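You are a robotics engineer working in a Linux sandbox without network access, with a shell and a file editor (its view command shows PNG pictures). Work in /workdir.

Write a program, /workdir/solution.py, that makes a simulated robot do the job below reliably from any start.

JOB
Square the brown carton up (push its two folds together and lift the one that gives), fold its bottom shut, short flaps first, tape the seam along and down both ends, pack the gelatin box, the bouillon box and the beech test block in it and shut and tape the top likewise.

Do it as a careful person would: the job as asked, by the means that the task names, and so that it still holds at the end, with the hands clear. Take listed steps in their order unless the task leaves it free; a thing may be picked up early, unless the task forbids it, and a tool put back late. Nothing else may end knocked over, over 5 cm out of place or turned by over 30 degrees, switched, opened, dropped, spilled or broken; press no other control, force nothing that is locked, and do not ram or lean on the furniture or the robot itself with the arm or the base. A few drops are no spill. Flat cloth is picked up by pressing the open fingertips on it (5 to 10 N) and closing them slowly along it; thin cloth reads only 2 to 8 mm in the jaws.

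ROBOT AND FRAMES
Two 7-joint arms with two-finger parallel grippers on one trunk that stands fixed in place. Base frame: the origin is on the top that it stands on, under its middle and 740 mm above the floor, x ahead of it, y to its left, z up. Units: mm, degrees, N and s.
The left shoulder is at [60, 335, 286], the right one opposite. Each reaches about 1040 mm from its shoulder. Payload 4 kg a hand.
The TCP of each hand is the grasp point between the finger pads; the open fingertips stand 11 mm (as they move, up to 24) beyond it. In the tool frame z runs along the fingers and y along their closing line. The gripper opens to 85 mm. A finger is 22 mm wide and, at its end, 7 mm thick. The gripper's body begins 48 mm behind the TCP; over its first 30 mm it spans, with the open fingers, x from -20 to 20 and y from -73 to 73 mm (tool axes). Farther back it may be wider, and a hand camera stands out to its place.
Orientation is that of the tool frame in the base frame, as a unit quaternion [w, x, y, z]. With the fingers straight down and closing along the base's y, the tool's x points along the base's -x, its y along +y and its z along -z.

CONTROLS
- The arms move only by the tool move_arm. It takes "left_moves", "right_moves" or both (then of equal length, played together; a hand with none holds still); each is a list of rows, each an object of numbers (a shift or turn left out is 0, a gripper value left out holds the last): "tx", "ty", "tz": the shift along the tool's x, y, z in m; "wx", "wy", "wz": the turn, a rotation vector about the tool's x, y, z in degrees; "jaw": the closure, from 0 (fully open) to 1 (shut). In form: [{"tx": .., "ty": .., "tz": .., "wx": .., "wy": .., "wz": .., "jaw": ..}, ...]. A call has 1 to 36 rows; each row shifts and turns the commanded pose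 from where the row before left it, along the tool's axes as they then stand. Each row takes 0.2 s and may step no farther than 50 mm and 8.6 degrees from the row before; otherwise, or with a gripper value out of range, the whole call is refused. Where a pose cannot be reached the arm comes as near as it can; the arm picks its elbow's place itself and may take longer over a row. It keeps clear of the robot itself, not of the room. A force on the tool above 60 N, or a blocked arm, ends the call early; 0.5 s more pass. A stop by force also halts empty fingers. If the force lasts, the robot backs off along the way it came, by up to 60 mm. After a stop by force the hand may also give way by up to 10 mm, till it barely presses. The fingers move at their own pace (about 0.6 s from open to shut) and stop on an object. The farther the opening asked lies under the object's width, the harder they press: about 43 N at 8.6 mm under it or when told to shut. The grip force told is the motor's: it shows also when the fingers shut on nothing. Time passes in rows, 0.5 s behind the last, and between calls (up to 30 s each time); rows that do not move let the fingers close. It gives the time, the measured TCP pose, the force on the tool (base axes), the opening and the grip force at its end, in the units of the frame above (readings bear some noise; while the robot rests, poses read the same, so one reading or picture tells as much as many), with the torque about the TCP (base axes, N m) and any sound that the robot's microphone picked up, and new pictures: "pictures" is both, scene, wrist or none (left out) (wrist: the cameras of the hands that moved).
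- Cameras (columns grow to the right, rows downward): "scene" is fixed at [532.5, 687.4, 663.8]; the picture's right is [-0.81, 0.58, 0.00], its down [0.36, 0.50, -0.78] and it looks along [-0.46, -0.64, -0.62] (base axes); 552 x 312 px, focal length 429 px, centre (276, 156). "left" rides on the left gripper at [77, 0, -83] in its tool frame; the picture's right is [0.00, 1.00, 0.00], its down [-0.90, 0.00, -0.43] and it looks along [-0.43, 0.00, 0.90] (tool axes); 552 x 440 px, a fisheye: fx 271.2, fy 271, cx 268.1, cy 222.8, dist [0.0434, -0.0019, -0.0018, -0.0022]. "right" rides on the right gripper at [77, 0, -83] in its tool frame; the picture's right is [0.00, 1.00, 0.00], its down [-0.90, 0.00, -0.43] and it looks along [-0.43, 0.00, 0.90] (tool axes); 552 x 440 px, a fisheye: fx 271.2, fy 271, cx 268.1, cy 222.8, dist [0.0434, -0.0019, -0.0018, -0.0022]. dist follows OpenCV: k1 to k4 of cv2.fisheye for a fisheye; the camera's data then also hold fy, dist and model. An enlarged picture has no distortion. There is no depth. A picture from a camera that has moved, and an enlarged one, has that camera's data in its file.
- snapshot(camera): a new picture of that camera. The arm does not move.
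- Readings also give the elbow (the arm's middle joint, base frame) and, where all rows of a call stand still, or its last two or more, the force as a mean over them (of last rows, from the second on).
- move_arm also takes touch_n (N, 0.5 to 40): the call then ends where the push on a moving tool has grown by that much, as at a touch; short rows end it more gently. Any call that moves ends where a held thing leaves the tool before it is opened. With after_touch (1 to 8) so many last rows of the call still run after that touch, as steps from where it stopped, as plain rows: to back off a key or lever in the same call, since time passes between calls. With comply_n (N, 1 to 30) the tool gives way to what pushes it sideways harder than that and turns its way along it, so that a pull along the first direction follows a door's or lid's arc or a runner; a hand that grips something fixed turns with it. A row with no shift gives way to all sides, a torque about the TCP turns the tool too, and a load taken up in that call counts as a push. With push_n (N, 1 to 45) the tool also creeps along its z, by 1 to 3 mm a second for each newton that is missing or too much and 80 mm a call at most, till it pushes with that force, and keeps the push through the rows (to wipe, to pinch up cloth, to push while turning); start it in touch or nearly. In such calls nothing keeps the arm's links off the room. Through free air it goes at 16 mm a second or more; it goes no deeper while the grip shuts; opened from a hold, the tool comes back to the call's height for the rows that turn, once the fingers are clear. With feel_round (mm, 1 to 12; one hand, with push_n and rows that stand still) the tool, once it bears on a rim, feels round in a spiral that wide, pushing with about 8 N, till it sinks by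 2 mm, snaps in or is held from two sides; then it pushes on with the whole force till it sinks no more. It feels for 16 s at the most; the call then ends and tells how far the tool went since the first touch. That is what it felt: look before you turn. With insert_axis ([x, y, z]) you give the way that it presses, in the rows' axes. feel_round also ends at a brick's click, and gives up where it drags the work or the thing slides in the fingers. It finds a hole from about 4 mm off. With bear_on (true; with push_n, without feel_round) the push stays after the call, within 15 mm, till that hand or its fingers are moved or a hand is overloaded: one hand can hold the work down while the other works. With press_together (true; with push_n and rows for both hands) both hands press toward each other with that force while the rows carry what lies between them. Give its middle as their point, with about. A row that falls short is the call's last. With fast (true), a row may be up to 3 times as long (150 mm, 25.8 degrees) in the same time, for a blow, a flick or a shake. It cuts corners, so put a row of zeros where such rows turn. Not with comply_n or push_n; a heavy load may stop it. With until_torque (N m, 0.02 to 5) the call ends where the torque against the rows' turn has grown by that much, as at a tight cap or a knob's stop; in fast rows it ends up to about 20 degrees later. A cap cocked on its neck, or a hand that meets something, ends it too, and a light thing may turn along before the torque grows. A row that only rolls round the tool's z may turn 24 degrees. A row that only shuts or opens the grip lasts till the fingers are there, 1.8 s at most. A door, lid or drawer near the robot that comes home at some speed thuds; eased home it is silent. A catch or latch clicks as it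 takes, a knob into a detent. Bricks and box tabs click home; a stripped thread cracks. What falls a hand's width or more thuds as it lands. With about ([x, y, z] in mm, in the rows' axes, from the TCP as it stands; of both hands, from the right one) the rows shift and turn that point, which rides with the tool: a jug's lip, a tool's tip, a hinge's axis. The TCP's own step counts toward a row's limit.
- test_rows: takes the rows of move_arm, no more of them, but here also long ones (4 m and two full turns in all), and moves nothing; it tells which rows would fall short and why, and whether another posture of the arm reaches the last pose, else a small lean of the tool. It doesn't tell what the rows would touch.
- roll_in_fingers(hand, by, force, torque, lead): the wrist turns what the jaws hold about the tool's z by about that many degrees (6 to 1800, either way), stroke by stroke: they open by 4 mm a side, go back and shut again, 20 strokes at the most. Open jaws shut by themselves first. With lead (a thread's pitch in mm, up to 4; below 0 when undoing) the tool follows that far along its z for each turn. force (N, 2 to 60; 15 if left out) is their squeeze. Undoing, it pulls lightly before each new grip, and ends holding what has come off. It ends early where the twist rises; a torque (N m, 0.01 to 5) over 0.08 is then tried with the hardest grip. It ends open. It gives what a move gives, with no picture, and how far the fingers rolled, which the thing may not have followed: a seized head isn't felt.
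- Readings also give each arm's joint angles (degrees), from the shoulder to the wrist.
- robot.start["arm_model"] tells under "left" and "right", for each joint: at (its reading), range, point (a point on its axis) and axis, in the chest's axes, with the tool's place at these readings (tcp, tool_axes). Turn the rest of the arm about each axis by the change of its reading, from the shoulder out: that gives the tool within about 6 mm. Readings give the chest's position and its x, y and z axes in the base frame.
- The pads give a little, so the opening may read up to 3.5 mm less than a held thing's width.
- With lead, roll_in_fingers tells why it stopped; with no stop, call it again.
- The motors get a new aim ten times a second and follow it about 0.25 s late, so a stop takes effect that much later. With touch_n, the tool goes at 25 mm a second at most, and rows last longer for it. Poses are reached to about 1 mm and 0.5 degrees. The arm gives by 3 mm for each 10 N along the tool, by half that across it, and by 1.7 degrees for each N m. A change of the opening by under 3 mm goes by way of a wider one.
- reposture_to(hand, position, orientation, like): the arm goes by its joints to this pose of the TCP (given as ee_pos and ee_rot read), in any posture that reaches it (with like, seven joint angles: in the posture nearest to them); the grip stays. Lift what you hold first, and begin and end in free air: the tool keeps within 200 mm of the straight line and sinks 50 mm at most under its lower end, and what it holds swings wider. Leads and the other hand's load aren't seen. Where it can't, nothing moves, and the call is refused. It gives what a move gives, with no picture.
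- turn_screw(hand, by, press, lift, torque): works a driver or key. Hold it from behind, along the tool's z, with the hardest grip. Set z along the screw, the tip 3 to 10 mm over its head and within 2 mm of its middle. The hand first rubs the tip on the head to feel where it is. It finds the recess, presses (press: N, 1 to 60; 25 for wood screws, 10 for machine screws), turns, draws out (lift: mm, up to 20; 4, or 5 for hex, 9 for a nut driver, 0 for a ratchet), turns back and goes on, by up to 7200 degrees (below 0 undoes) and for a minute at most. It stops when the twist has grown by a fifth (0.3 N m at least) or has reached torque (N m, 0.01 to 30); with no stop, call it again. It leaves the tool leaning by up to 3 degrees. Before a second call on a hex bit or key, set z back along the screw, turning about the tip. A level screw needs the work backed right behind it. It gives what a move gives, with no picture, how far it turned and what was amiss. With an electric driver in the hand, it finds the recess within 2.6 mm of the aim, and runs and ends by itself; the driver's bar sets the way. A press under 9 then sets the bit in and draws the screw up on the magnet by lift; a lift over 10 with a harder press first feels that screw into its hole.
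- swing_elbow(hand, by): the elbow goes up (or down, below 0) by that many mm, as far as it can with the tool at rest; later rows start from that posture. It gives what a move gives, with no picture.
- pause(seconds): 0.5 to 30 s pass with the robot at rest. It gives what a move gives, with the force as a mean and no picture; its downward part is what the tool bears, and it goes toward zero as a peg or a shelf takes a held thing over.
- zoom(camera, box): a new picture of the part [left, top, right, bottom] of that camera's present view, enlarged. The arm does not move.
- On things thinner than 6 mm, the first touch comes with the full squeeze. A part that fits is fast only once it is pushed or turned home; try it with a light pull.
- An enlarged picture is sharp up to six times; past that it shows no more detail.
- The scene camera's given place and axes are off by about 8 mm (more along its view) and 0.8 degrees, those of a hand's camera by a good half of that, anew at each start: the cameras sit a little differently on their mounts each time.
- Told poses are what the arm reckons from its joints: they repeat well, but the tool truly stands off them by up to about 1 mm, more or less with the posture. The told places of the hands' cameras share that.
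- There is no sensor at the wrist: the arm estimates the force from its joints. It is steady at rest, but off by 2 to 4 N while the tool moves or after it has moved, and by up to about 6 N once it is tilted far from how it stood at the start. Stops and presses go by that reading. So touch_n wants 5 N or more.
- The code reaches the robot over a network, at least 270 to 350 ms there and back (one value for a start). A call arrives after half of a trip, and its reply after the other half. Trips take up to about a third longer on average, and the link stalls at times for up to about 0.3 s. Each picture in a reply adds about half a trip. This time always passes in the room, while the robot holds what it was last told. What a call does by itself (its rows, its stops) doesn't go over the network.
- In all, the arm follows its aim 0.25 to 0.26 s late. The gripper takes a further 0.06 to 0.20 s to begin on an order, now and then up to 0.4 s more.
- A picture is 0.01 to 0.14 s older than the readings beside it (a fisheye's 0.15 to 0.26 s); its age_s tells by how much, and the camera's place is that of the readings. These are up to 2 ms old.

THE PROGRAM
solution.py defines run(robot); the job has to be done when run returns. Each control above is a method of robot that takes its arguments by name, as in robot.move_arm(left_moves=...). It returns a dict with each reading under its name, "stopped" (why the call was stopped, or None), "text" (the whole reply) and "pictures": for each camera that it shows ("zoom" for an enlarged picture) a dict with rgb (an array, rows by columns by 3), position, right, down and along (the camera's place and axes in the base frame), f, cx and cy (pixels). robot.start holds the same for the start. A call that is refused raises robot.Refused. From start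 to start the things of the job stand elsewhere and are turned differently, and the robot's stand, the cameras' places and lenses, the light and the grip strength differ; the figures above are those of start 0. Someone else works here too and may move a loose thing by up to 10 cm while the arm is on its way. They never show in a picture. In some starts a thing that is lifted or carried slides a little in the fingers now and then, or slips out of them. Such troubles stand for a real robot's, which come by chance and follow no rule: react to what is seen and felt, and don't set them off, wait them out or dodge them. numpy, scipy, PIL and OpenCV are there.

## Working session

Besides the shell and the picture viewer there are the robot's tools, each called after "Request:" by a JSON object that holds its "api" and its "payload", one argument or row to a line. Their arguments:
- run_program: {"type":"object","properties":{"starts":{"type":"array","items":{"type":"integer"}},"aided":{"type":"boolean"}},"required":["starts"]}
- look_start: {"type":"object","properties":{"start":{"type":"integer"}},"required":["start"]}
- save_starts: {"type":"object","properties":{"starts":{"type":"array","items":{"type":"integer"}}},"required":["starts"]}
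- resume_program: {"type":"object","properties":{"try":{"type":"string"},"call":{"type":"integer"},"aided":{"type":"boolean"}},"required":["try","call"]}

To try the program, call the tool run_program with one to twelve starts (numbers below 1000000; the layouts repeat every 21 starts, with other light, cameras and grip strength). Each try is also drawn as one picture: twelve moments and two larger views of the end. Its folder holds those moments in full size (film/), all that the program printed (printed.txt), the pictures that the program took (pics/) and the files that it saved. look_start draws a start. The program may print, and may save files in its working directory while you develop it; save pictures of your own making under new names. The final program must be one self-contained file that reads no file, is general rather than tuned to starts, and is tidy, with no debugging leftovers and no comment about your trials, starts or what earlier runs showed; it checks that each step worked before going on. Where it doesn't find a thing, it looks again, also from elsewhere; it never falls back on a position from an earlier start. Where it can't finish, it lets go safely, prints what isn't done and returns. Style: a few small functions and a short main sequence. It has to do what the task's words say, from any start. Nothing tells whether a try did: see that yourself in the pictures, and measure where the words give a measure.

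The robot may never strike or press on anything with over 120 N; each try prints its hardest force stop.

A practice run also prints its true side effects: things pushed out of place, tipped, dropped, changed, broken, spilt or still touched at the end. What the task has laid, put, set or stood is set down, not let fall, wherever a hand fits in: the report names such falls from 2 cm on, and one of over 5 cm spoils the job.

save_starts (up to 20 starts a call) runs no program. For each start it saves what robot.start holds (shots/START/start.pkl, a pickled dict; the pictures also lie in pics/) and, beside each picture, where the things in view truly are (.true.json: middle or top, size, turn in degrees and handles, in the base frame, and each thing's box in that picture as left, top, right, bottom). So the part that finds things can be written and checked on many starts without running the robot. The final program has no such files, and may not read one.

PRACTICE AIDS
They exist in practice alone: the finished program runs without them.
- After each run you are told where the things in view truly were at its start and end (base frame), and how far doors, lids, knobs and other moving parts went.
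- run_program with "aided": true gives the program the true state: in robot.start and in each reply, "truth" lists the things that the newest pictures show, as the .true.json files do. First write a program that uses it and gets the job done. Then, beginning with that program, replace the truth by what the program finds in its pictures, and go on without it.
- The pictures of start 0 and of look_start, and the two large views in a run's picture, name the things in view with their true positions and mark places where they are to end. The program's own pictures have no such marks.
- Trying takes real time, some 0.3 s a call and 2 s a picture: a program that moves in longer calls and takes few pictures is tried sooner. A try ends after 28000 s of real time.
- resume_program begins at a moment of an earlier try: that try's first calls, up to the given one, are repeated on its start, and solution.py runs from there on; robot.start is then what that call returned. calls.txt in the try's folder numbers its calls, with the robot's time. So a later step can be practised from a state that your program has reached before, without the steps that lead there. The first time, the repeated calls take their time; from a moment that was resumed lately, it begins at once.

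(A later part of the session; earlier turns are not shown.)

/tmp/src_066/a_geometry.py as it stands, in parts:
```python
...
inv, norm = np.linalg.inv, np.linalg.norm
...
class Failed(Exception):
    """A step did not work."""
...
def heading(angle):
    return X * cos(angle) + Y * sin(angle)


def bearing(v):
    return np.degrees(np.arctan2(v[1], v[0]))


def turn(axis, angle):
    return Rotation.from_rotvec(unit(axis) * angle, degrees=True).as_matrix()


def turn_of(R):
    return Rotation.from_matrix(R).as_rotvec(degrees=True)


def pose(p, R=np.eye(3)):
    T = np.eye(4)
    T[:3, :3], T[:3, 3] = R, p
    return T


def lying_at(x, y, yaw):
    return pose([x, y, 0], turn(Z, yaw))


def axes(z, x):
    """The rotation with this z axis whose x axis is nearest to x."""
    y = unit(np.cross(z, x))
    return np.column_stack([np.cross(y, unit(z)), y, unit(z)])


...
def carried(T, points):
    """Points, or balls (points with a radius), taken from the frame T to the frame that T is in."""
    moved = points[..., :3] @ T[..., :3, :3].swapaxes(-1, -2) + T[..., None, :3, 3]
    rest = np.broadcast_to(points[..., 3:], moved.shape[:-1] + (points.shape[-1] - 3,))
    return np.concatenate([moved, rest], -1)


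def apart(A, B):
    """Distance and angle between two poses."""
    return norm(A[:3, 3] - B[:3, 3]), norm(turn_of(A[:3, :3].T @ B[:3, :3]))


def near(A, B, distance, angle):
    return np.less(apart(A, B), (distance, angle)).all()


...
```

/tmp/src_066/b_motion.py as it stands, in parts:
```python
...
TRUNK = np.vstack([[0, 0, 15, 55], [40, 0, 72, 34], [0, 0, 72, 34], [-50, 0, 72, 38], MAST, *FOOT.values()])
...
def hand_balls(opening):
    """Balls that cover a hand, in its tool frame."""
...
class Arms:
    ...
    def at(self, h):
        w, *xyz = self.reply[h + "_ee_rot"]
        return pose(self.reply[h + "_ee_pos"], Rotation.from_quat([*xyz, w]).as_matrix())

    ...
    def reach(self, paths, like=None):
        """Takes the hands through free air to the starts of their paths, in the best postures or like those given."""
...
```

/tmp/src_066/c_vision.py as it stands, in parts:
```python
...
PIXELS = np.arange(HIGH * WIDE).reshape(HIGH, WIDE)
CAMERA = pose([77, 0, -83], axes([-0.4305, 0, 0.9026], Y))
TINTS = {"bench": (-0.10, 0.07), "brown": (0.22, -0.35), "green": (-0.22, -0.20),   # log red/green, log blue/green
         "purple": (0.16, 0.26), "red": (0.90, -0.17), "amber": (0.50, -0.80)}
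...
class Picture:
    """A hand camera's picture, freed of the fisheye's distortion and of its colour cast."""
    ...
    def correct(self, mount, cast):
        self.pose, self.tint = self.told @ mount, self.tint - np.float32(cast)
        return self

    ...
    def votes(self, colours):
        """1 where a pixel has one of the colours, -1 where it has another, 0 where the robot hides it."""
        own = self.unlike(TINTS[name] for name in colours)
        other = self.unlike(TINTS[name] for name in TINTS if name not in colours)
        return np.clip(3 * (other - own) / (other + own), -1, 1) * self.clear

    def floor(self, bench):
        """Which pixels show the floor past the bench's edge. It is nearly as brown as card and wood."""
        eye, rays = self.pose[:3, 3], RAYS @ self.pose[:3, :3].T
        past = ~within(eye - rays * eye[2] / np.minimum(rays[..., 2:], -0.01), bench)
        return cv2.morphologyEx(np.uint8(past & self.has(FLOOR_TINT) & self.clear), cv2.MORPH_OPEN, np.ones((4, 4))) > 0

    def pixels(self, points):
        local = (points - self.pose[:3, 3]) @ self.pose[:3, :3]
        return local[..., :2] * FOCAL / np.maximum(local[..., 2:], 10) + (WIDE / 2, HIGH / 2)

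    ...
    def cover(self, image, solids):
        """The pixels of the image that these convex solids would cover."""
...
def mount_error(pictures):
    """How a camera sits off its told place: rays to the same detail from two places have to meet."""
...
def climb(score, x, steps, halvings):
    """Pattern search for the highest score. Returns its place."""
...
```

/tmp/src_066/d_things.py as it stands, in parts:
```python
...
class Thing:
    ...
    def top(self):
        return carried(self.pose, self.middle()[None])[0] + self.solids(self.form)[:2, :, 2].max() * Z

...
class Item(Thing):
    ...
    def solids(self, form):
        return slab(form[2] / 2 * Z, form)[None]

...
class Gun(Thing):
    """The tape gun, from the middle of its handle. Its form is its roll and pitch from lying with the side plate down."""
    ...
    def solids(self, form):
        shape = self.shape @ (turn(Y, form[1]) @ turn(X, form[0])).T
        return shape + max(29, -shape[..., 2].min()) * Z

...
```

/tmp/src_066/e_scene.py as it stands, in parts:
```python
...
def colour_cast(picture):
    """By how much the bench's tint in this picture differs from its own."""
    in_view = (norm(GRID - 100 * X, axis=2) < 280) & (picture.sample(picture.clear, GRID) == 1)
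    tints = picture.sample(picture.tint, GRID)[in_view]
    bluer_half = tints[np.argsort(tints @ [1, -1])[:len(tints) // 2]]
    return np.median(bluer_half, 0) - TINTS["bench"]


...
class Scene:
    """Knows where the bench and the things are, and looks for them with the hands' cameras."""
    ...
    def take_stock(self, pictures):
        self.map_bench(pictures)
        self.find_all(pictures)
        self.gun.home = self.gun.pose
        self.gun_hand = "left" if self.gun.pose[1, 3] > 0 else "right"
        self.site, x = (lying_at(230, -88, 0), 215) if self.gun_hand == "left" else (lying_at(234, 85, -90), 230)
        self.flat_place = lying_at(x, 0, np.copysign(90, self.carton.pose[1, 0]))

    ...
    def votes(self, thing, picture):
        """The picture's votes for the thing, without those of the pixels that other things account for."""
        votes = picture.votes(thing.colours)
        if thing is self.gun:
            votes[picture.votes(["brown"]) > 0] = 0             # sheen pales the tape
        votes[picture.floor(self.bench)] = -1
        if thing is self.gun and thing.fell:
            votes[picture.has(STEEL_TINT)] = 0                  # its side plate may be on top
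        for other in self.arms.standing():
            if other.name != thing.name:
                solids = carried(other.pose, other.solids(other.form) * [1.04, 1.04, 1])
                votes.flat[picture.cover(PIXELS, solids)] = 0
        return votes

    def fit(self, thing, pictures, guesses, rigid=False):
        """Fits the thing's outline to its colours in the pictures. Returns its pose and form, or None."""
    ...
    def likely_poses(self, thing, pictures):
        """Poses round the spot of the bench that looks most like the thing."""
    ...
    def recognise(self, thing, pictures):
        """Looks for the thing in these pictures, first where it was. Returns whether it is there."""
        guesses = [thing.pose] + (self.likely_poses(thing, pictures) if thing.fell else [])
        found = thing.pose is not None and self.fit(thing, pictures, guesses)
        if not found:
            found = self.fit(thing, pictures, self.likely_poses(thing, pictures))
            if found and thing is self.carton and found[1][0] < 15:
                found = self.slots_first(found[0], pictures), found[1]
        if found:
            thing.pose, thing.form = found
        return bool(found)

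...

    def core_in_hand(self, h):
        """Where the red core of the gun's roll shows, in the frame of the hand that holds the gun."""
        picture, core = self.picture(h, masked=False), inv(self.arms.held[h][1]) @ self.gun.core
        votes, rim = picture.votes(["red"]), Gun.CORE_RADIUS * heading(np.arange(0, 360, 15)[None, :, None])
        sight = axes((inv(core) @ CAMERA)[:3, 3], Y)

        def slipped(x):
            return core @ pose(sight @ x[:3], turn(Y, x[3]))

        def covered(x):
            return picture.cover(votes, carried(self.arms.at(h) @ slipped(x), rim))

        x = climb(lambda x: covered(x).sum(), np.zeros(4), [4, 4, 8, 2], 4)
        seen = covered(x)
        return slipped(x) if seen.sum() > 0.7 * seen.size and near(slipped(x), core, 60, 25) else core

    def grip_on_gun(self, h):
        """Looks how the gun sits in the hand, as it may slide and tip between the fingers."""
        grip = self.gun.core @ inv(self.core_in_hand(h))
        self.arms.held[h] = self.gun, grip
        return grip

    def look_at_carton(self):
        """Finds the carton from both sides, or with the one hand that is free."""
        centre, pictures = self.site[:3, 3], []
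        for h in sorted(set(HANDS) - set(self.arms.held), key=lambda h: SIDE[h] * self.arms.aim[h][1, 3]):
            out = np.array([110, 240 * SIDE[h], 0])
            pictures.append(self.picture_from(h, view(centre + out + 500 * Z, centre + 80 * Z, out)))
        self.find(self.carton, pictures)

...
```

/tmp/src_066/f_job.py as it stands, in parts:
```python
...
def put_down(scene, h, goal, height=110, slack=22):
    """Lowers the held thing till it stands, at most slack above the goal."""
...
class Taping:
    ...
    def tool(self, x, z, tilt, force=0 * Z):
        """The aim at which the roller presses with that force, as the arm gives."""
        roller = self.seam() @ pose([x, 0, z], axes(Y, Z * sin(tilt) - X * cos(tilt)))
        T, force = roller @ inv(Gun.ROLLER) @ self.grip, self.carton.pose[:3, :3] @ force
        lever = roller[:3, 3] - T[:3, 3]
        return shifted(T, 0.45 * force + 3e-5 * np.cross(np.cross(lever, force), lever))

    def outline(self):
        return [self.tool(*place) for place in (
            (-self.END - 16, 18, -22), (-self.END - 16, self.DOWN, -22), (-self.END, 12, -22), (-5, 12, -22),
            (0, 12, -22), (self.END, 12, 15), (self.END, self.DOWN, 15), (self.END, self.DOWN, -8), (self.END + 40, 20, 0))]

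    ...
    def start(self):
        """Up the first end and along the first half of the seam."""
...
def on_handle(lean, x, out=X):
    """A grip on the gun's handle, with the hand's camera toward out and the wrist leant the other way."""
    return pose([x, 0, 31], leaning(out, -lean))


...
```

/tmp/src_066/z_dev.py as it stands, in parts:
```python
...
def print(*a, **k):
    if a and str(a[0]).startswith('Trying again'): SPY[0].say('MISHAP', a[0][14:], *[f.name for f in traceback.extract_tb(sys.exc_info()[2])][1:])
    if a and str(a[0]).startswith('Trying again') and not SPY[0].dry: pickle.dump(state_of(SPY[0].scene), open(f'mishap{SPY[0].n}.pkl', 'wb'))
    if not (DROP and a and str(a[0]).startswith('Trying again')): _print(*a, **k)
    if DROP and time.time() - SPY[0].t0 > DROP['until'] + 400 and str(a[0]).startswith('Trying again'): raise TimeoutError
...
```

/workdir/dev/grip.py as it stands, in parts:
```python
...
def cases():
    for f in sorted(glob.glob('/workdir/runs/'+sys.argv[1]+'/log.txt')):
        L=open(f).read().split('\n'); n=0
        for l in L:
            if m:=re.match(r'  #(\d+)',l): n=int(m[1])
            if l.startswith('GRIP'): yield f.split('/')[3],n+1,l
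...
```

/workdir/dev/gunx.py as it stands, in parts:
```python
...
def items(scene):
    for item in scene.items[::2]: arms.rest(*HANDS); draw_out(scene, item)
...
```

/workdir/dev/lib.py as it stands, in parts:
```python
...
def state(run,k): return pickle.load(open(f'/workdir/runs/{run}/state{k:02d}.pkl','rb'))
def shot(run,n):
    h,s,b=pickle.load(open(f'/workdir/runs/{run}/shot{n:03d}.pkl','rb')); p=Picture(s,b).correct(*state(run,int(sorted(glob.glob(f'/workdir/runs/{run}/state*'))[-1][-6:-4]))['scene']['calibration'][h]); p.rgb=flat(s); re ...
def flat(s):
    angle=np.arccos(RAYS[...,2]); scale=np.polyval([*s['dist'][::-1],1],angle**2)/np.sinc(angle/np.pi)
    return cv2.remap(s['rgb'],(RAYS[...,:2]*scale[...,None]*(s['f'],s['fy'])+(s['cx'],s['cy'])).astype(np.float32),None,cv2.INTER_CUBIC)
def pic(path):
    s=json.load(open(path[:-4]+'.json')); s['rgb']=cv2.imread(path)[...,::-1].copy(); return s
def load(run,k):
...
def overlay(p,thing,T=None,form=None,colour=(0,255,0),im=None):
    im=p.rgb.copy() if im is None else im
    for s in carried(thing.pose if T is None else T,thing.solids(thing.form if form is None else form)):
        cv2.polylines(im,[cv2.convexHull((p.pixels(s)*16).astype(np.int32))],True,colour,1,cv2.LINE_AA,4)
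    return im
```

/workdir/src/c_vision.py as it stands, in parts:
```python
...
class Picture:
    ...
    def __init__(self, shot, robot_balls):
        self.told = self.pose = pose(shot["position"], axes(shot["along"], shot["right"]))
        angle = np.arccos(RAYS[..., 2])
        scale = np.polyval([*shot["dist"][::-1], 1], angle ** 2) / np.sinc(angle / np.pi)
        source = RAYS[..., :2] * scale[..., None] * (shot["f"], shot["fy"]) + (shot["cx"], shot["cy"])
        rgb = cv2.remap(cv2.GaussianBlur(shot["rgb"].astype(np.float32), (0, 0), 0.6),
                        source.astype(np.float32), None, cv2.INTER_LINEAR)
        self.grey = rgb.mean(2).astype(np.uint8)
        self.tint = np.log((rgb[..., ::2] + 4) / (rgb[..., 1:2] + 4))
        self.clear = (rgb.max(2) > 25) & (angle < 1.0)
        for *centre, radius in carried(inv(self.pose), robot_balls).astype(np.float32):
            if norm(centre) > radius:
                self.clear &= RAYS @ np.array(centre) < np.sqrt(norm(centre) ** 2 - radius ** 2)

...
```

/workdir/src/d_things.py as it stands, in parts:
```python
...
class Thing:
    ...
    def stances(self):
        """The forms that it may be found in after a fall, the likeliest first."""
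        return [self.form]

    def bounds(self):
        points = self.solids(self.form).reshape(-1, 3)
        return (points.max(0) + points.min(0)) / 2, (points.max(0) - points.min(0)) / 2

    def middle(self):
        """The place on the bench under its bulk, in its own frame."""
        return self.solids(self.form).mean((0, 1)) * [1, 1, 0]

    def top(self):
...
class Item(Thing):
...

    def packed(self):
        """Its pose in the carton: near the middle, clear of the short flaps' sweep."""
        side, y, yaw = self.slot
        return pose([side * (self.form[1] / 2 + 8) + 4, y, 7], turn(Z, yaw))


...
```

View /tmp/v.png

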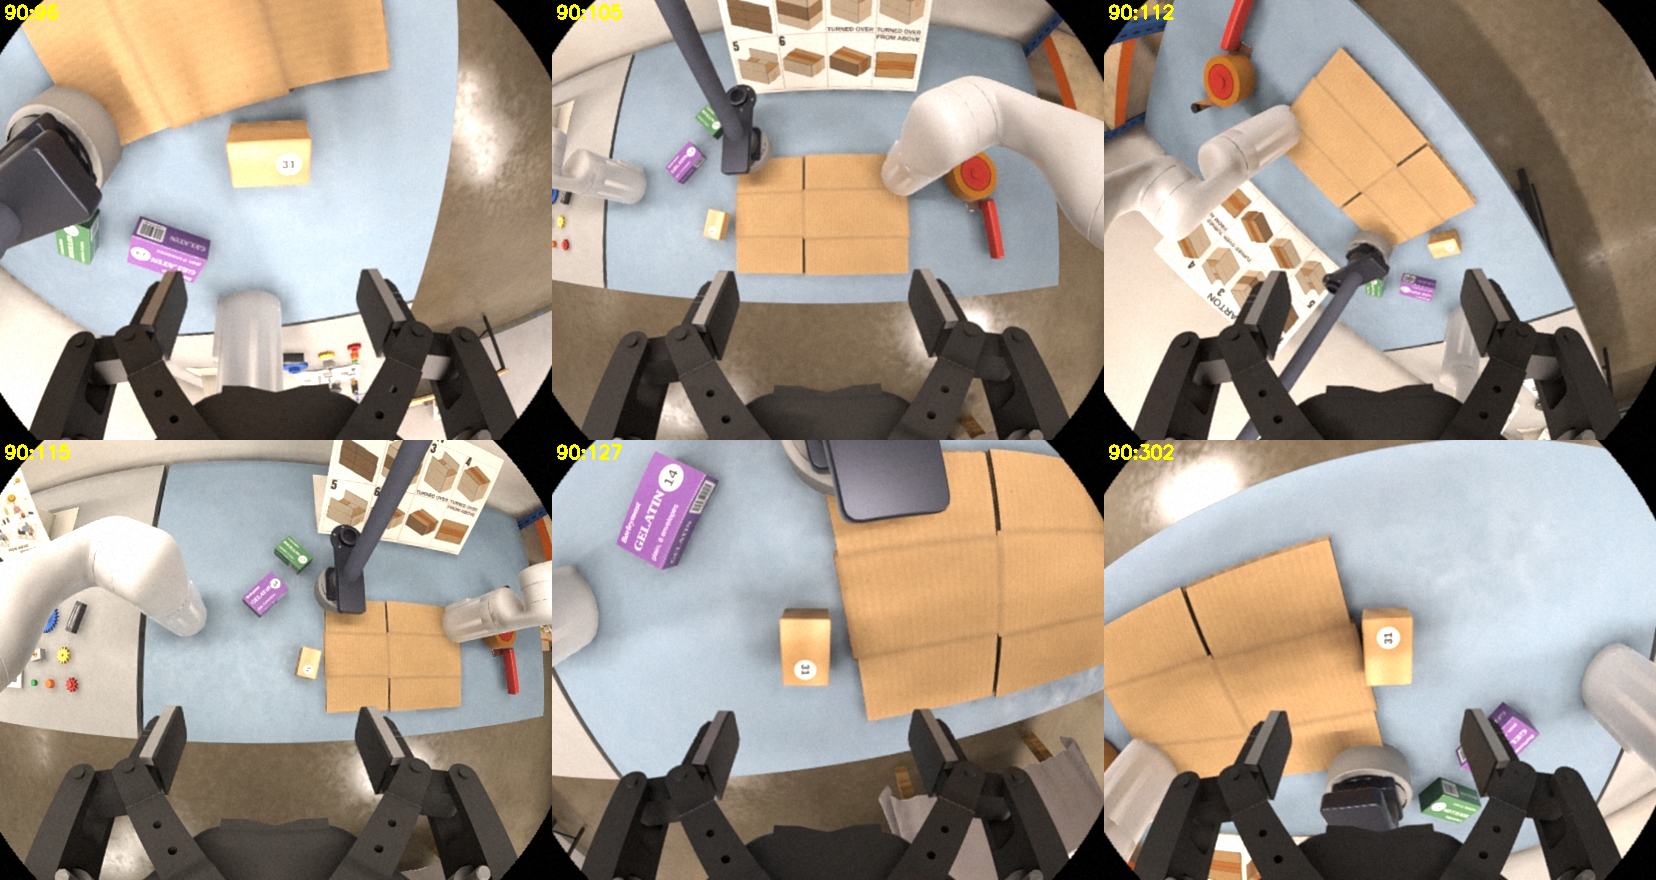

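```bash
cd /workdir; cat > dev/clean.py <<'EOF'
exec(open('/workdir/dev/lib.py').read())
import types,os
def cpic(run,n,cal=None,masked=True):
    f=glob.glob(f'/workdir/runs/{run}/pics/{n:03d}_*.png')[0]; s=pic(f); h=f.split('_')[-1][:-4]
    T=pose(s['position'],axes(s['along'],s['right']))@inv(CAMERA)
    p=Picture(s,np.vstack([TRUNK,carried(T,hand_balls(85))]) if masked else TRUNK[:0]); p.h,p.tool,p.rgb=h,T,flat(s)
    return p.correct(*cal[h]) if cal else p
def csurvey(run):
    st=state('065_start73',10); sc=Scene(types.SimpleNamespace(start=st['start']))
    ns=sorted(int(f.split('/')[-1][:3]) for f in glob.glob(f'/workdir/runs/{run}/pics/*.png'))[3:11]; ps=[cpic(run,n) for n in ns]
    for own in (ps[:4],ps[4:]):
        sc.calibration[own[0].h]=mount_error(own),colour_cast(own[0])
        for p in own: p.correct(*sc.calibration[p.h])
    sc.take_stock(ps); return sc
def tell(t): return f'{t.name} {t.pose[:2,3]} {bearing(t.pose[:3,0]):.0f} {t.form}'
EOF
cat > /tmp/a.py <<'EOF'
exec(open('/workdir/dev/clean.py').read())
run='066_start90'; sc=csurvey(run); [print(tell(t)) for t in sc.arms.things]; b=sc.items[2]; print(sc.calibration['left'][1]*100)
p=cpic(run,96,sc.calibration); im=overlay(p,b,colour=(255,0,0)); v=sc.votes(b,p); print(sc.recognise(b,[p]),tell(b)); im=overlay(p,b,im=im)
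u=p.pixels(b.top()[None])[0].astype(int); print(p.rgb[u[1]-20:u[1]+30:8,u[0]-10],p.tint[u[1]-20:u[1]+30:8,u[0]-10]*100)
cv2.imwrite('/tmp/v.png',np.hstack([im[...,::-1],np.dstack([np.uint8(127+v*127)]*3)]))
print(sc.recognise(b,[cpic(run,n,sc.calibration) for n in (105,107,109,112,115,118,120,122)]),tell(b))
EOF
cat > /tmp/b.py <<'EOF'
exec(open('/workdir/dev/clean.py').read())
run='066_start107'; sc=csurvey(run); g=sc.gun; a=sc.arms; h='right'; sc.recognise(g,[cpic(run,234,sc.calibration)]); print(tell(g))
for n in (238,259,287,325):
    p=cpic(run,n,sc.calibration,False); sc.picture=lambda *x,**k:p; a.at=lambda h:p.tool
    if n==238: grip=inv(g.pose)@p.tool; a.held[h]=g,grip; g.core=grip@sc.core_in_hand(h); print('core',g.core[:3,3])
    G=sc.grip_on_gun(h); print(n,G[:3,3],turn_of(G[:3,:3]@grip[:3,:3].T),G[:3,2]*100)
EOF
export OMP_NUM_THREADS=1; time (python3 /tmp/a.py > /tmp/a.txt 2>&1 & python3 /tmp/b.py; wait; cat /tmp/a.txt)
```

```text
tape gun [ 111.1 -498.2] -10 [0. 0.]
core [129.8  27.7  49.8]
238 [-23.9  -0.3  28.7] [ 0. -0. -0.] [ 84.6   0.9 -53.4]
259 [-23.9  -0.3  28.7] [ 0. -0. -0.] [ 84.6   0.9 -53.4]
287 [-23.9  -0.3  28.7] [ 0. -0. -0.] [ 84.6   0.9 -53.4]
325 [-23.9  -0.3  28.7] [ 0. -0.  0.] [ 84.6   0.9 -53.4]
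carton [140.1 152.6] 90 [2. 0. 0.]
tape gun [184.7 528.1] -170 [0. 0.]
gelatin box [  50. -136.] -3 [85. 54. 30.]
bouillon box [ 191.  -244.5] -71 [75. 46. 32.]
beech test block [163. -70.] 76 [40. 60. 35.]
[ 4.7 -2.4]
True beech test block [170.  -24.5] 169 [40. 60. 35.]
[[253 196 135]
 [253 197 135]
 [255 198 134]
 [198 160 124]
 [140 144 148]
 [105 106 110]
 [194 144  92]] [[ 20.  -34. ]
 [ 19.9 -34.3]
 [ 20.1 -35. ]
 [ 15.6 -20.9]
 [ -7.3   5.2]
 [ -4.6   3.7]
 [ 24.7 -39.8]]
True beech test block [158.  -56.5] 168 [40. 60. 35.]
real	0m20.170s
user	0m35.792s
sys	0m2.272s
```

View /tmp/v.png

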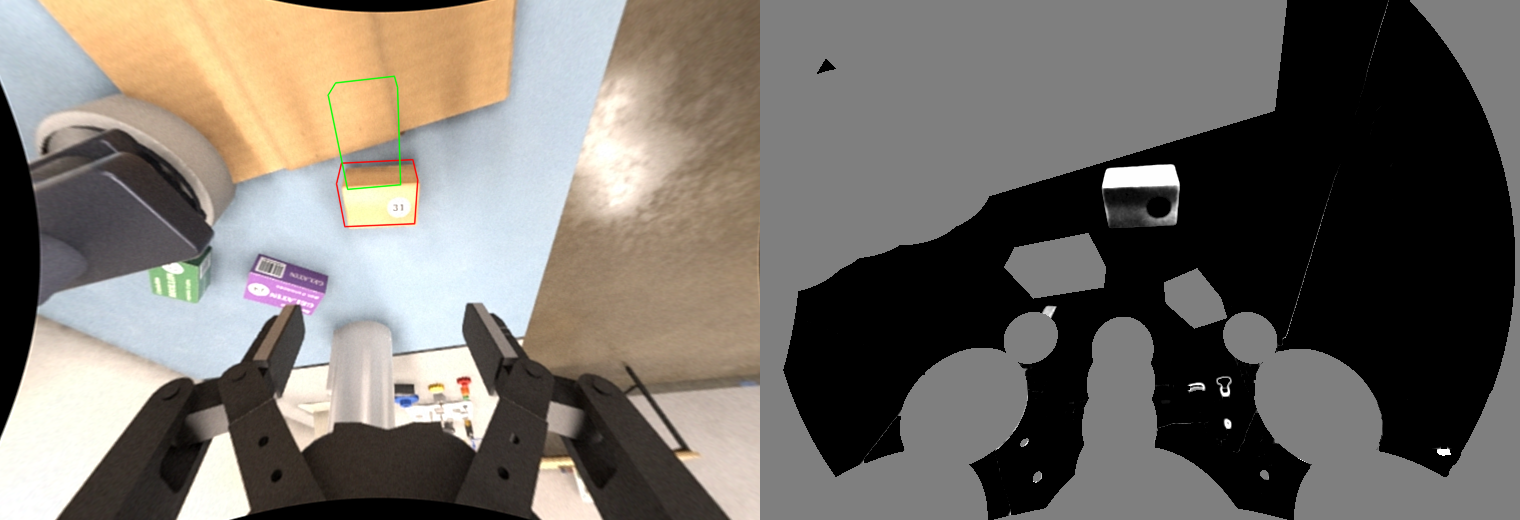

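```bash
cd /workdir; python3 - <<'EOF'
import sys; sys.path.insert(0,'dev'); from rep import rep
rep('''        self.grey = rgb.mean(2).astype(np.uint8)
''','''        self.grey, self.glare = rgb.mean(2).astype(np.uint8), rgb[..., 0] > 245
''')
rep('''        votes[picture.floor(self.bench)] = -1
''','''        if thing in self.items:
            votes[picture.glare & (votes < 0)] = 0              # overexposure hides a colour
        votes[picture.floor(self.bench)] = -1
''')
rep('''        guesses = [thing.pose] + (self.likely_poses(thing, pictures) if thing.fell else [])
        found = thing.pose is not None and self.fit(thing, pictures, guesses)
''','''        elsewhere = self.likely_poses(thing, pictures) if thing.fell else []
        found = thing.pose is not None and self.fit(thing, pictures, thing.lookalikes() + elsewhere)
''')
rep('''            thing.pose, thing.form = found
        return bool(found)''','''            thing.seen_at(*found)
        return bool(found)''')
rep('''        return [self.form]

''','''        return [self.form]

    def lookalikes(self):
        """Its pose and those that may have been mistaken for it."""
        return [self.pose]

    def seen_at(self, T, form):
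        self.pose, self.form = T, form

''')
rep('''    def packed(self):''','''    def lookalikes(self):
        return [self.pose, self.pose @ lying_at(0, 0, 90)]

    def seen_at(self, T, form):
        ends_swapped = self.pose is not None and apart(T, self.pose)[1] > 90
        super().seen_at(T @ lying_at(0, 0, 180 * ends_swapped), form)

    def packed(self):''')
old=open('src/e_scene.py').read(); a=old.index('    def core_in_hand'); b=old.index('    def look_at_carton')
rep(old[a:b],'''    def core_in_hand(self, h):
        """Where the red core of the gun's roll shows, in the frame of the hand that holds the gun."""
        picture, expected = self.picture(h, masked=False), inv(self.arms.held[h][1]) @ self.gun.core
        votes, rim = picture.votes(["red"]), Gun.CORE_RADIUS * heading(np.arange(0, 360, 15)[None, :, None])

        def covered(core):
            return picture.cover(votes, carried(self.arms.at(h) @ core, rim))

        def slipped(core, x):
            return core @ pose(axes((inv(core) @ CAMERA)[:3, 3], Y) @ x[:3], turn(Y, x[3]))

        for tip in (0, -12, 12, -24, 24, -36, 36):
            guess = pose(0 * Z, turn(Y, tip)) @ expected
            core = slipped(guess, climb(lambda x: covered(slipped(guess, x)).sum(), np.zeros(4), [4, 4, 8, 2], 4))
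            if covered(core).sum() > 0.7 * covered(core).size and near(core, guess, 60, 25):
                return core
        return expected

    def grip_on_gun(self, h):
        """Looks how the gun sits in the hand, as it may slide and tip between the fingers."""
        grip = self.gun.core @ inv(self.core_in_hand(h))
        self.arms.held[h] = self.gun, grip
        return grip

''')
EOF
cat >> /tmp/a.py <<'EOF'
for w in ((170,-24.5,169),(158,-56.5,168)):
    b.pose=lying_at(*w); print(sc.recognise(b,[cpic(run,n,sc.calibration) for n in (105,107,109,112,115,118,120,122)]),tell(b))
b.pose=lying_at(*w); print(sc.recognise(b,[cpic(run,127,sc.calibration)]),tell(b))
EOF
cat > /tmp/c.py <<'EOF'
exec(open('/workdir/dev/clean.py').read())
st=state('065_start73',10)
for run in sys.argv[1:]:
    sc=Scene(types.SimpleNamespace(start=st['start'])); g,a=sc.gun,sc.arms; fs=sorted(glob.glob(f'/workdir/runs/{run}/pics/*.png'))[3:]; num=lambda f:int(f.split('/')[-1][:3])
    cal={p.h:(np.eye(4),colour_cast(p)) for p in (cpic(run,num(fs[0])),cpic(run,num(fs[4])))}; out=[]
    for f in fs[25:]:
        B,G_,R=cv2.imread(f)[270:300,262:278].mean((0,1))
        if R<1.8*G_ or B<0.55*G_ or B>1.5*G_: continue
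        p=cpic(run,num(f),cal,False); h=p.h; sc.picture=lambda *x,**k:p; a.at=lambda h:p.tool
        if p.tool[2,3]<40:
            lean=np.degrees(np.arccos(-p.tool[2,2])); grip=on_handle(lean,np.interp(lean,[25,45,52,58],[22,16,-10,-24])); a.held[h]=g,grip; e=inv(grip)@g.core; c=sc.core_in_hand(h); g.core=grip@c
            out.append(f'| {num(f)} l{lean:.0f}'+'?'*np.allclose(c,e))
        elif h in a.held:
            before=a.held[h][1]; G=sc.grip_on_gun(h); out.append('%.0f/%.0f'%apart(G,grip)+'?'*np.allclose(G,before))
    print(run,*out,flush=True)
EOF
export OMP_NUM_THREADS=1; time ( (python3 /tmp/a.py; python3 /tmp/c.py 066_start{85,87,88,89,91,92} 064_start{98,80}) > /tmp/a.txt 2>&1 & python3 /tmp/b.py; python3 /tmp/c.py 066_start{93,94,95,96,107} 064_start{79,73,84}; wait; grep -v '^ \[' /tmp/a.txt)
```

```text
tape gun [ 111.1 -498.2] -10 [0. 0.]
core [129.8  27.7  49.8]
238 [-23.9  -0.3  28.7] [ 0. -0. -0.] [ 84.6   0.9 -53.4]
259 [-19.5   2.2  40.2] [  0.1 -17.9  -0. ] [ 96.9   0.9 -24.8]
287 [-40.8   0.1  53.3] [  0.1 -18.6  -0. ] [ 97.2   0.9 -23.6]
325 [-40.2  -1.7  51.2] [  0.1 -19.6   0. ] [ 97.6   0.9 -21.9]
066_start93 | 251 l45 4/7 5/7 4/7 4/7? 4/7? | 467 l45 0/0? | 507 l45 2/4 1/4 1/4?
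066_start94
066_start95 | 289 l45 2/2 1/2 7/11 7/11? 7/11? | 590 l45 0/0 0/0 1/3 1/3?
066_start96 | 260 l45 2/3 2/3 2/3 2/3? 2/3? | 523 l45 0/0? | 568 l0 16/26 16/26? | 586 l45 1/2 2/2 2/2 2/2?
066_start107 | 238 l58 11/18 30/19 30/19 31/19 30/20 29/20 29/20 29/19
064_start79 | 281 l45 1/1 1/1 1/1 1/1? 1/1? | 635 l45 0/0 1/1 1/1 1/1?
064_start73 | 280 l45 1/3 1/3 2/2 2/2? 2/2? | 522 l45 1/2 1/2 2/1 2/1?
064_start84 | 250 l45 2/1 2/1 2/1 2/1? 2/1? | 470 l45 2/4 2/3 2/3 2/3?
carton [140.1 152.6] 90 [2. 0. 0.]
tape gun [184.7 528.1] -170 [0. 0.]
gelatin box [  50. -136.] -3 [85. 54. 30.]
bouillon box [ 191.  -244.5] -71 [75. 46. 32.]
beech test block [163. -70.] -104 [40. 60. 35.]
[ 4.7 -2.4]
True beech test block [165.  -74.5] -102 [40. 60. 35.]
[[255 255 203]
True beech test block [164.  -70.5] -104 [40. 60. 35.]
True beech test block [159.  -57.5] 167 [40. 60. 35.]
True beech test block [162.5 -69.5] -106 [40. 60. 35.]
True beech test block [157. -57.] 168 [40. 60. 35.]
066_start85 | 234 l45 0/2 2/1 1/1 1/1? 1/1? | 478 l45 1/2 1/1 1/1 1/1?
066_start87
066_start88 | 325 l45 0/0? 0/0? 1/0 3/1 1/0 1/0? 1/0? | 657 l45 1/4 1/4 2/3 2/3?
066_start89 | 264 l45 0/0? | 363 l25? 21/16 21/16? 21/16? | 381 l45 1/2 1/2 4/8 4/8? 4/8? | 634 l45 1/2 1/2 1/1 1/1?
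066_start91
066_start92 | 267 l45 1/2 1/2 1/2 1/2? 1/2? | 528 l45 0/1 1/1 1/1? | 613 l25 6/11 6/11?
064_start98 | 214 l45 1/1 1/1 5/1 5/1? | 308 l45 1/2 1/1 1/2 1/2? 1/2? | 558 l45 2/2 2/2 2/6 2/6?
064_start80 | 321 l45 1/6 1/6 1/5 1/5? 1/5? | 421 l45 1/2 1/2 5/2 5/2? 5/2? | 681 l45 3/6 2/6 2/5 2/5?
real	1m6.543s
user	1m54.120s
sys	0m4.689s
```

```bash
cd /workdir; cat > /tmp/a2.py <<'EOF'
exec(open('/workdir/dev/clean.py').read())
run='066_start90'; sc=csurvey(run); b=sc.items[2]; sc.items[0].pose=lying_at(16,-159,135); sc.items[1].pose=lying_at(-80,-97,45); rows=[]
for n in (127,105,115,302):
    p=cpic(run,n,sc.calibration); v=sc.votes(b,p); im=p.rgb.copy(); vi=np.dstack([np.uint8(127+v*127)]*3).copy()
    for w,c in (((163,-70,76),(255,0,0)),((158,-56.5,168),(0,255,0))):
        b.pose=lying_at(*w); overlay(p,b,colour=c,im=im); print(n,w,p.cover(v,carried(b.pose,b.solids(b.form))).sum())
    u=p.pixels(b.top()[None])[0].astype(int); r=70 if n in (127,302) else 35
    rows.append(np.vstack([cv2.resize(x[u[1]-r:u[1]+r,u[0]-r:u[0]+r],(280,280)) for x in (im[...,::-1],vi)]))
cv2.imwrite('/tmp/v.png',np.hstack(rows))
EOF
OMP_NUM_THREADS=1 python3 /tmp/a2.py
```

```text
127 (163, -70, 76) 2197.738
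127 (158, -56.5, 168) 1611.6993
105 (163, -70, 76) 81.74325
105 (158, -56.5, 168) 87.04287
115 (163, -70, 76) 135.86055
115 (158, -56.5, 168) 132.10689
302 (163, -70, 76) 342.8364
302 (158, -56.5, 168) 718.6117
```

View /tmp/v.png

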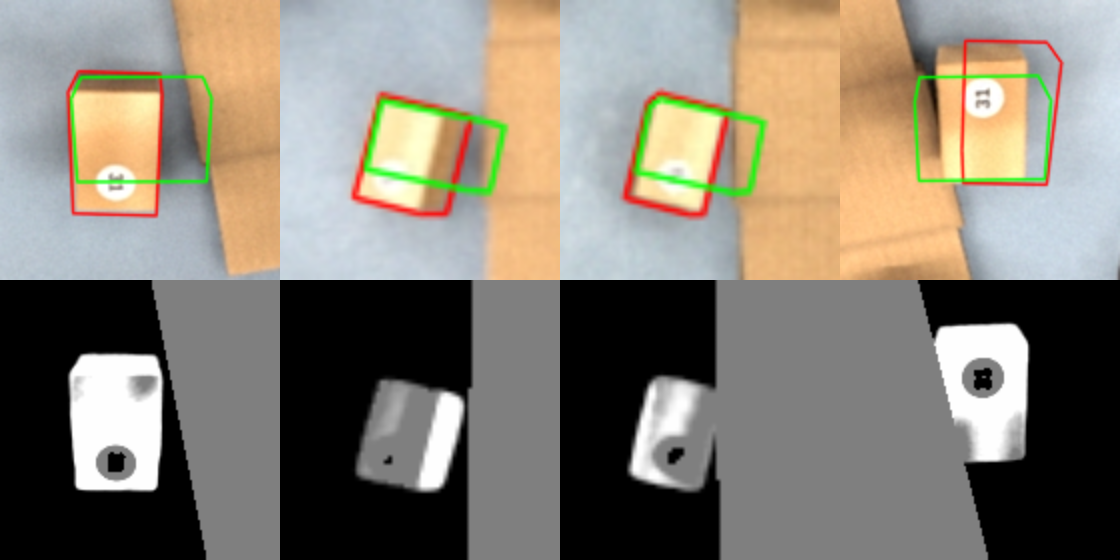

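```bash
cd /workdir; python3 - <<'EOF'
import sys; sys.path.insert(0,'dev'); from rep import rep
rep('''        if thing in self.items:
            votes[picture.glare & (votes < 0)] = 0              # overexposure hides a colour
        votes[picture.floor(self.bench)] = -1
''','''        votes[picture.floor(self.bench)] = -1
''')
rep('''                votes.flat[picture.cover(PIXELS, solids)] = 0
        return votes''','''                votes.flat[picture.cover(PIXELS, solids)] = 0
        if thing in self.items:
            votes[picture.votes(["bench"]) == 1] = -1           # a narrow gap beside another thing
            votes[picture.glare & (votes < 0)] = 0              # overexposure hides a colour
        return votes''')
rep('''    arms.reach({h: taping.outline()}, postures)
    try:
        taping.grip = scene.grip_on_gun(h)
        taping.start()''','''    arms.reach({h: taping.outline()}, postures)
    taken_with, taping.grip = taping.grip, scene.grip_on_gun(h)
    if not near(taping.grip, taken_with, 25, 13):
        raise Failed("the tape gun has slid in the fingers")
    try:
        taping.start()''')
rep('''        put_down(scene, h, thing.pose)
''','''        put_down(scene, h, thing.pose, slack=50)
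''')
EOF
cat > /tmp/a3.py <<'EOF'
exec(open('/workdir/dev/clean.py').read())
run='066_start90'; sc=csurvey(run); b=sc.items[2]; print(tell(b)); sc.items[0].pose=lying_at(16,-159,135); sc.items[1].pose=lying_at(-80,-97,45)
for w in ((163,-70,76),(170,-24.5,169),(158,-56.5,168)):
  for ns in ((96,),(105,107,109,112,115,118,120,122),(127,),(302,)):
    b.pose=lying_at(*w); print(w,ns[0],sc.recognise(b,[cpic(run,n,sc.calibration) for n in ns]),tell(b)[16:-14])
T={85:[(6,-207,13),(242,-248,-101),(165,-89,-133)],91:[(79,-136,-146),(189,43,-66),(326,57,140)],93:[(69,-103,-72),(207,-64,19),(209,-168,39)],107:[(317,240,72),(62,139,95),(119,230,38)]}
for s,tr in T.items():
    sc=csurvey(f'066_start{s}'); print(s,[(*np.round(i.pose[:2,3]-t[:2]).tolist(),round((bearing(i.pose[:3,0])-t[2]+90*(k==2)+90)%180-90)) for k,(i,t) in enumerate(zip(sc.items,tr))],flush=True)
EOF
cat > /tmp/a4.py <<'EOF'
exec(open('/workdir/dev/clean.py').read())
for run in sys.argv[1:]:
    L=[re.match(r'see (.*?) (\[.*?\]) ok=(\w+) \S+( at \[(.*?)\] (\S+) \[(.*?)\])?',l) for l in open(f'/workdir/runs/{run}/log.txt') if l.startswith('see ')]
    C=pickle.load(open(f'/workdir/runs/{run}/cases.pkl','rb')); out=[]; step=None
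    for m,c in zip(L,C):
        if c['step']==0: continue
        if c['step']!=step: step=c['step']; sc=load(run,step); by={t.name:t for t in sc.arms.things}
        t=by[m[1]]
        if t in sc.items:
            t.pose,t.form=c['before']; ok=sc.recognise(t,[shot(run,i) for i in c['shots']])
            out.append(m[1][:3]+(' %.0f/%.0f'%apart(t.pose,lying_at(*map(float,m[5].split()),float(m[6]))) if ok and m[4] else f' {ok} was {m[3]}'))
        if m[4]: t.pose=lying_at(*map(float,m[5].split()),float(m[6])); t.form=np.array(m[7].split(),float)
    print(run,*out,flush=True)
EOF
export OMP_NUM_THREADS=1; time (timeout 110 python3 /tmp/a3.py > /tmp/a.txt 2>&1 & timeout 110 python3 /tmp/a4.py $(ls runs | grep 062_); wait; cat /tmp/a.txt)
```

```text
062_start62 gel True was True gel True was True bou True was True bou True was True bee True was True bee True was True gel True was True gel True was True gel True was True bou True was True bee True was True bee True was True bee True was True bee True was True bee True was True bee True was True
062_start63 gel True was True gel True was True bou True was True bou True was True bee True was True bee True was True gel True was True gel True was True bou True was True bee True was True gel True was True bou True was True bee True was True gel True was True gel True was True gel True was True bou True was True bee True was True
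062_start64 bou True was True bou True was True bee True was True bee True was True gel True was True gel True was True bou True was True bee True was True gel True was True bou True was True bee True was True gel True was True bou True was True bee True was True
062_start66 gel True was True gel True was True bou True was True bou True was True bee True was True bee True was True gel True was True bou True was True bou True was True bou True was True bee True was True
062_start67 gel True was True gel True was True bou True was True bou True was True bee True was True bee True was True gel True was True gel True was True gel True was True bou True was True bee True was True
062_start68 gel True was True gel True was True bou True was True bou True was True bee True was True bee True was True gel True was True gel True was True gel True was True bou True was True bee True was True
beech test block [163. -70.] -104 [40. 60. 35.]
(163, -70, 76) 96 True  [164.  -74.5] 77
(163, -70, 76) 105 True  [162.5 -70. ] 76
(163, -70, 76) 127 True  [164. -70.] 75
(163, -70, 76) 302 True  [164.5 -56. ] 76
(170, -24.5, 169) 96 True  [165.  -74.5] -102
(170, -24.5, 169) 105 True  [160.  -57.5] 170
(170, -24.5, 169) 127 True  [157.  -57.5] 170
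(170, -24.5, 169) 302 True  [164.  -56.5] -102
(158, -56.5, 168) 96 True  [165.  -74.5] -102
(158, -56.5, 168) 105 True  [162.5 -69.5] -106
(158, -56.5, 168) 127 True  [164.  -69.5] -103
(158, -56.5, 168) 302 True  [164.  -56.5] -102
85 [(-0.0, -0.0, 0), (0.0, 1.0, 1), (0.0, -1.0, 1)]
91 [(0.0, 2.0, 0), (0.0, -0.0, 0), (-1.0, 0.0, -2)]
93 [(-1.0, 2.0, 0), (2.0, 0.0, -2), (0.0, 0.0, 0)]
real	1m50.026s
user	3m21.258s
sys	0m15.372s
```

```bash
cd /workdir; cat > /tmp/a4.py <<'EOF'
exec(open('/workdir/dev/clean.py').read())
G=dict(globals()); exec(open('/tmp/src_066/e_scene.py').read(),G); Old=G['Scene']
for run in sys.argv[1:]:
    C=pickle.load(open(f'/workdir/runs/{run}/cases.pkl','rb')); out=[]; step=None
    for c in C:
        if c['step']==0 or len(c['shots'])>1 or c['name'] in ('carton','tape gun'): continue
        if c['step']!=step: step=c['step']; sc=load(run,step); by={t.name:t for t in sc.arms.things}
        t=by[c['name']]; ps=[shot(run,i) for i in c['shots']]; r=[]
        for K in (Old,Scene):
            sc.__class__=K; t.pose,t.form=c['before']; r.append((sc.recognise(t,ps),t.pose))
        out.append(c['name'][:3]+' %.0f/%.0f'%apart(r[0][1],r[1][1])+('' if r[0][0]==r[1][0] else f' {r[0][0]}->{r[1][0]}'))
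    print(run,*out,flush=True)
EOF
export OMP_NUM_THREADS=1; dev/mk.sh ''; time (printf '062_start67 10 11\n' | dev/mm.sh > /tmp/a.txt 2>&1 & timeout 70 python3 /tmp/a4.py $(ls runs | grep 062_ | tac); wait; cat /tmp/a.txt); cat src/[a-y]*.py > solution.py; python3 -m py_compile solution.py; diff /tmp/final_066.py solution.py
```

```text
062_start86 gel 0/0 gel 0/0 bou 0/0 bou 0/0 bee 0/0 bee 0/0 gel 0/0 bou 0/0 bee 0/0
062_start77 gel 0/0 gel 0/0 bou 0/0 bou 0/0 gel 0/0 bou 0/0 bee 0/0 bee 0/0 bee 0/0
062_start72 gel 0/0 gel 0/0 bou 0/0 bou 0/0 bee 0/0 bee 0/0 gel 0/0 bou 0/0 bee 0/0
062_start71 gel 0/0 gel 0/0 bou 0/0 bou 0/0 bee 0/0 bee 0/0 gel 0/0 bou 0/0 bee 0/0
062_start70 gel 0/0 gel 0/0 bou 0/0 bou 0/0 bee 0/0 bee 0/0 gel 0/0 bou 0/0 bee 0/0
062_start69 gel 0/0 gel 0/0 bou 0/0 bou 0/0 bee 0/2 bee 0/0 bee 0/0 gel 0/0 bou 0/0
062_start68 gel 0/0 gel 0/0 bou 0/0 bou 0/0 bee 0/0 bee 0/0 gel 0/0 gel 0/0 gel 0/0 bou 0/0 bee 0/0
062_start67 gel 0/0 gel 0/0 bou 0/0 bou 0/0 bee 0/0 bee 0/2 gel 0/0 gel 0/0 gel 0/0 bou 0/0 bee 0/0
062_start66 gel 0/0 gel 0/0 bou 0/0 bou 0/0 bee 0/0 bee 0/0 gel 0/0 bou 0/0 bou 0/0 bou 0/0 bee 0/0
062_start64 bou 0/0 bou 0/0 bee 0/0 bee 0/0 gel 0/0 gel 0/0 bou 0/0 bee 0/0
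062_start63 gel 0/0 gel 0/0 bou 0/0 bou 0/0 bee 0/0 bee 0/0 gel 0/0 gel 0/0 gel 0/0 gel 0/0 bou 0/0 bee 0/0
062_start62 gel 0/0 gel 0/0 bou 0/0 bou 0/0 bee 0/0 bee 0/0 gel 0/0 gel 0/0 gel 0/0 bou 0/0 bee 0/0 bee 0/0 bee 0/0 bee 0/0
start67 reached 11 call 289 clock 852  [10tap l45 z463 35s] 
606c606
<         self.grey = rgb.mean(2).astype(np.uint8)
---
>         self.grey, self.glare = rgb.mean(2).astype(np.uint8), rgb[..., 0] > 245
717a718,724
>     def lookalikes(self):
>         """Its pose and those that may have been mistaken for it."""
>         return [self.pose]
> 
>     def seen_at(self, T, form):
>         self.pose, self.form = T, form
> 
757a765,771
>     def lookalikes(self):
>         return [self.pose, self.pose @ lying_at(0, 0, 90)]
> 
>     def seen_at(self, T, form):
>         ends_swapped = self.pose is not None and apart(T, self.pose)[1] > 90
>         super().seen_at(T @ lying_at(0, 0, 180 * ends_swapped), form)
> 
959a974,976
>         if thing in self.items:
>             votes[picture.votes(["bench"]) == 1] = -1           # a narrow gap beside another thing
>             votes[picture.glare & (votes < 0)] = 0              # overexposure hides a colour
999,1000c1016,1017
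<         guesses = [thing.pose] + (self.likely_poses(thing, pictures) if thing.fell else [])
<         found = thing.pose is not None and self.fit(thing, pictures, guesses)
---
>         elsewhere = self.likely_poses(thing, pictures) if thing.fell else []
>         found = thing.pose is not None and self.fit(thing, pictures, thing.lookalikes() + elsewhere)
1006c1023
<             thing.pose, thing.form = found
---
>             thing.seen_at(*found)
1047c1064
<         picture, core = self.picture(h, masked=False), inv(self.arms.held[h][1]) @ self.gun.core
---
>         picture, expected = self.picture(h, masked=False), inv(self.arms.held[h][1]) @ self.gun.core
1049d1065
<         sight = axes((inv(core) @ CAMERA)[:3, 3], Y)
1051,1052c1067,1068
<         def slipped(x):
<             return core @ pose(sight @ x[:3], turn(Y, x[3]))
---
>         def covered(core):
>             return picture.cover(votes, carried(self.arms.at(h) @ core, rim))
1054,1055c1070,1071
<         def covered(x):
<             return picture.cover(votes, carried(self.arms.at(h) @ slipped(x), rim))
---
>         def slipped(core, x):
>             return core @ pose(axes((inv(core) @ CAMERA)[:3, 3], Y) @ x[:3], turn(Y, x[3]))
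1057,1059c1073,1078
<         x = climb(lambda x: covered(x).sum(), np.zeros(4), [4, 4, 8, 2], 4)
<         seen = covered(x)
<         return slipped(x) if seen.sum() > 0.7 * seen.size and near(slipped(x), core, 60, 25) else core
---
>         for tip in (0, -12, 12, -24, 24, -36, 36):
>             guess = pose(0 * Z, turn(Y, tip)) @ expected
>             core = slipped(guess, climb(lambda x: covered(slipped(guess, x)).sum(), np.zeros(4), [4, 4, 8, 2], 4))
>             if covered(core).sum() > 0.7 * covered(core).size and near(core, guess, 60, 25):
>                 return core
>         return expected
1843a1863,1865
>     taken_with, taping.grip = taping.grip, scene.grip_on_gun(h)
>     if not near(taping.grip, taken_with, 25, 13):
>         raise Failed("the tape gun has slid in the fingers")
1845d1866
<         taping.grip = scene.grip_on_gun(h)
1901c1922
<         put_down(scene, h, thing.pose)
---
>         put_down(scene, h, thing.pose, slack=50)
real	1m2.680s
user	1m22.230s
sys	0m2.967s
```

```bash
cd /workdir; cat > /tmp/d.py <<'EOF'
exec(open('/workdir/dev/clean.py').read())
st=state('065_start73',10)
for run,ns,lean,x in (('066_start107',(238,),58,-24),('066_start93',(251,507),45,16),('066_start85',(234,),45,16),('064_start80',(321,),45,16),('066_start92',(613,),25,22),('066_start89',(363,),25,-15),('066_start96',(568,),0,18)):
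  for n in ns:
    sc=Scene(types.SimpleNamespace(start=st['start'])); g,a=sc.gun,sc.arms
    p=cpic(run,n,None,False); h=p.h; sc.picture=lambda *x,**k:p; a.at=lambda h:p.tool
    grip=on_handle(lean,x); a.held[h]=g,grip; e=inv(grip)@g.core; c=sc.core_in_hand(h); g.core=grip@c
    rim=carried(p.tool@c,41*heading(np.arange(0,360,15)[None,:,None])); m=p.cover(p.votes(['red']),carried(p.tool@c,37*heading(np.arange(0,360,15)[None,:,None]))).mean()
    p.tint.reshape(-1,2)[p.cover(PIXELS,rim)]=TINTS['amber']; print(run,n,'%.0f/%.0f'%apart(c,e),round(m,2),'hidden core ->','%.0f/%.0f'%apart(sc.core_in_hand(h),c))
EOF
export OMP_NUM_THREADS=1; time (python3 /tmp/d.py > /tmp/a.txt 2>&1 & timeout 25 python3 /tmp/c.py 062_start86 062_start77; wait; cat /tmp/a.txt); grep -il -E "grip" runs/0[56]*_start{2,23,44,65,86}/log.txt 2>/dev/null | while read f; do echo $f $(grep -i -E "^grip|GRIP" $f | cut -c1-60 | head -8); done
```

```text
062_start86 | 251 l58 5/6 3/5 3/6 117/6 111/1 | 480 l58 2/1 2/1 5/1 112/0
062_start77 | 222 l45 2/0 2/0 2/1 2/0? 2/0? | 472 l45 2/0 1/0 2/0 2/0?
066_start107 238 6/0 0.98 hidden core -> 0/0
066_start93 251 12/0 0.98 hidden core -> 0/0
066_start93 507 13/0 0.98 hidden core -> 0/0
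066_start85 234 10/0 0.98 hidden core -> 0/0
064_start80 321 16/0 0.98 hidden core -> 0/0
066_start92 613 6/1 0.84 hidden core -> 0/0
066_start89 363 0/0 -0.26 hidden core -> 0/0
066_start96 568 5/5 0.92 hidden core -> 0/0
runs/058_start44/log.txt GRIP roller moved [-0. 0. 0.] tip 0.0 true centre [ 76.7
runs/059_start44/log.txt GRIP roller moved [-0.8 -2.1 -5.7] tip 1.3 true centre [88.7 GRIP roller moved [ 1. 2.4 -1.2] tip 0.5 true centre [88.1 goal, grip = first(((T, grip) for T in goals for grip in
runs/060_start44/log.txt GRIP roller moved [ -0.6 1.2 -46.3] tip 7.1 true centre [7
runs/061_start65/log.txt pick_up_gun(scene, h, taping.grip, taping.outline()) pick_up(scene, scene.gun, h, grip, lambda T: from_above(
runs/062_start86/log.txt GRIP roller moved [ -3.8 -3.3 -24.6] tip 5.6 true centre GRIP roller moved [ 2.8 3.6 -1.3] tip -0.1 true centre GRIP roller moved [ 1.5 -2.2 -2.3] tip -0.0 true centre GRIP roller moved [-0.1 -1. -1.2] tip 0.6 true centre GRIP roller moved [-0.9 3. -1.2] tip 0.3 true centre GRIP roller moved [ 1.8 -6. 4.3] tip -1.4 true centre
real	0m8.318s
user	0m13.891s
sys	0m0.428s
```

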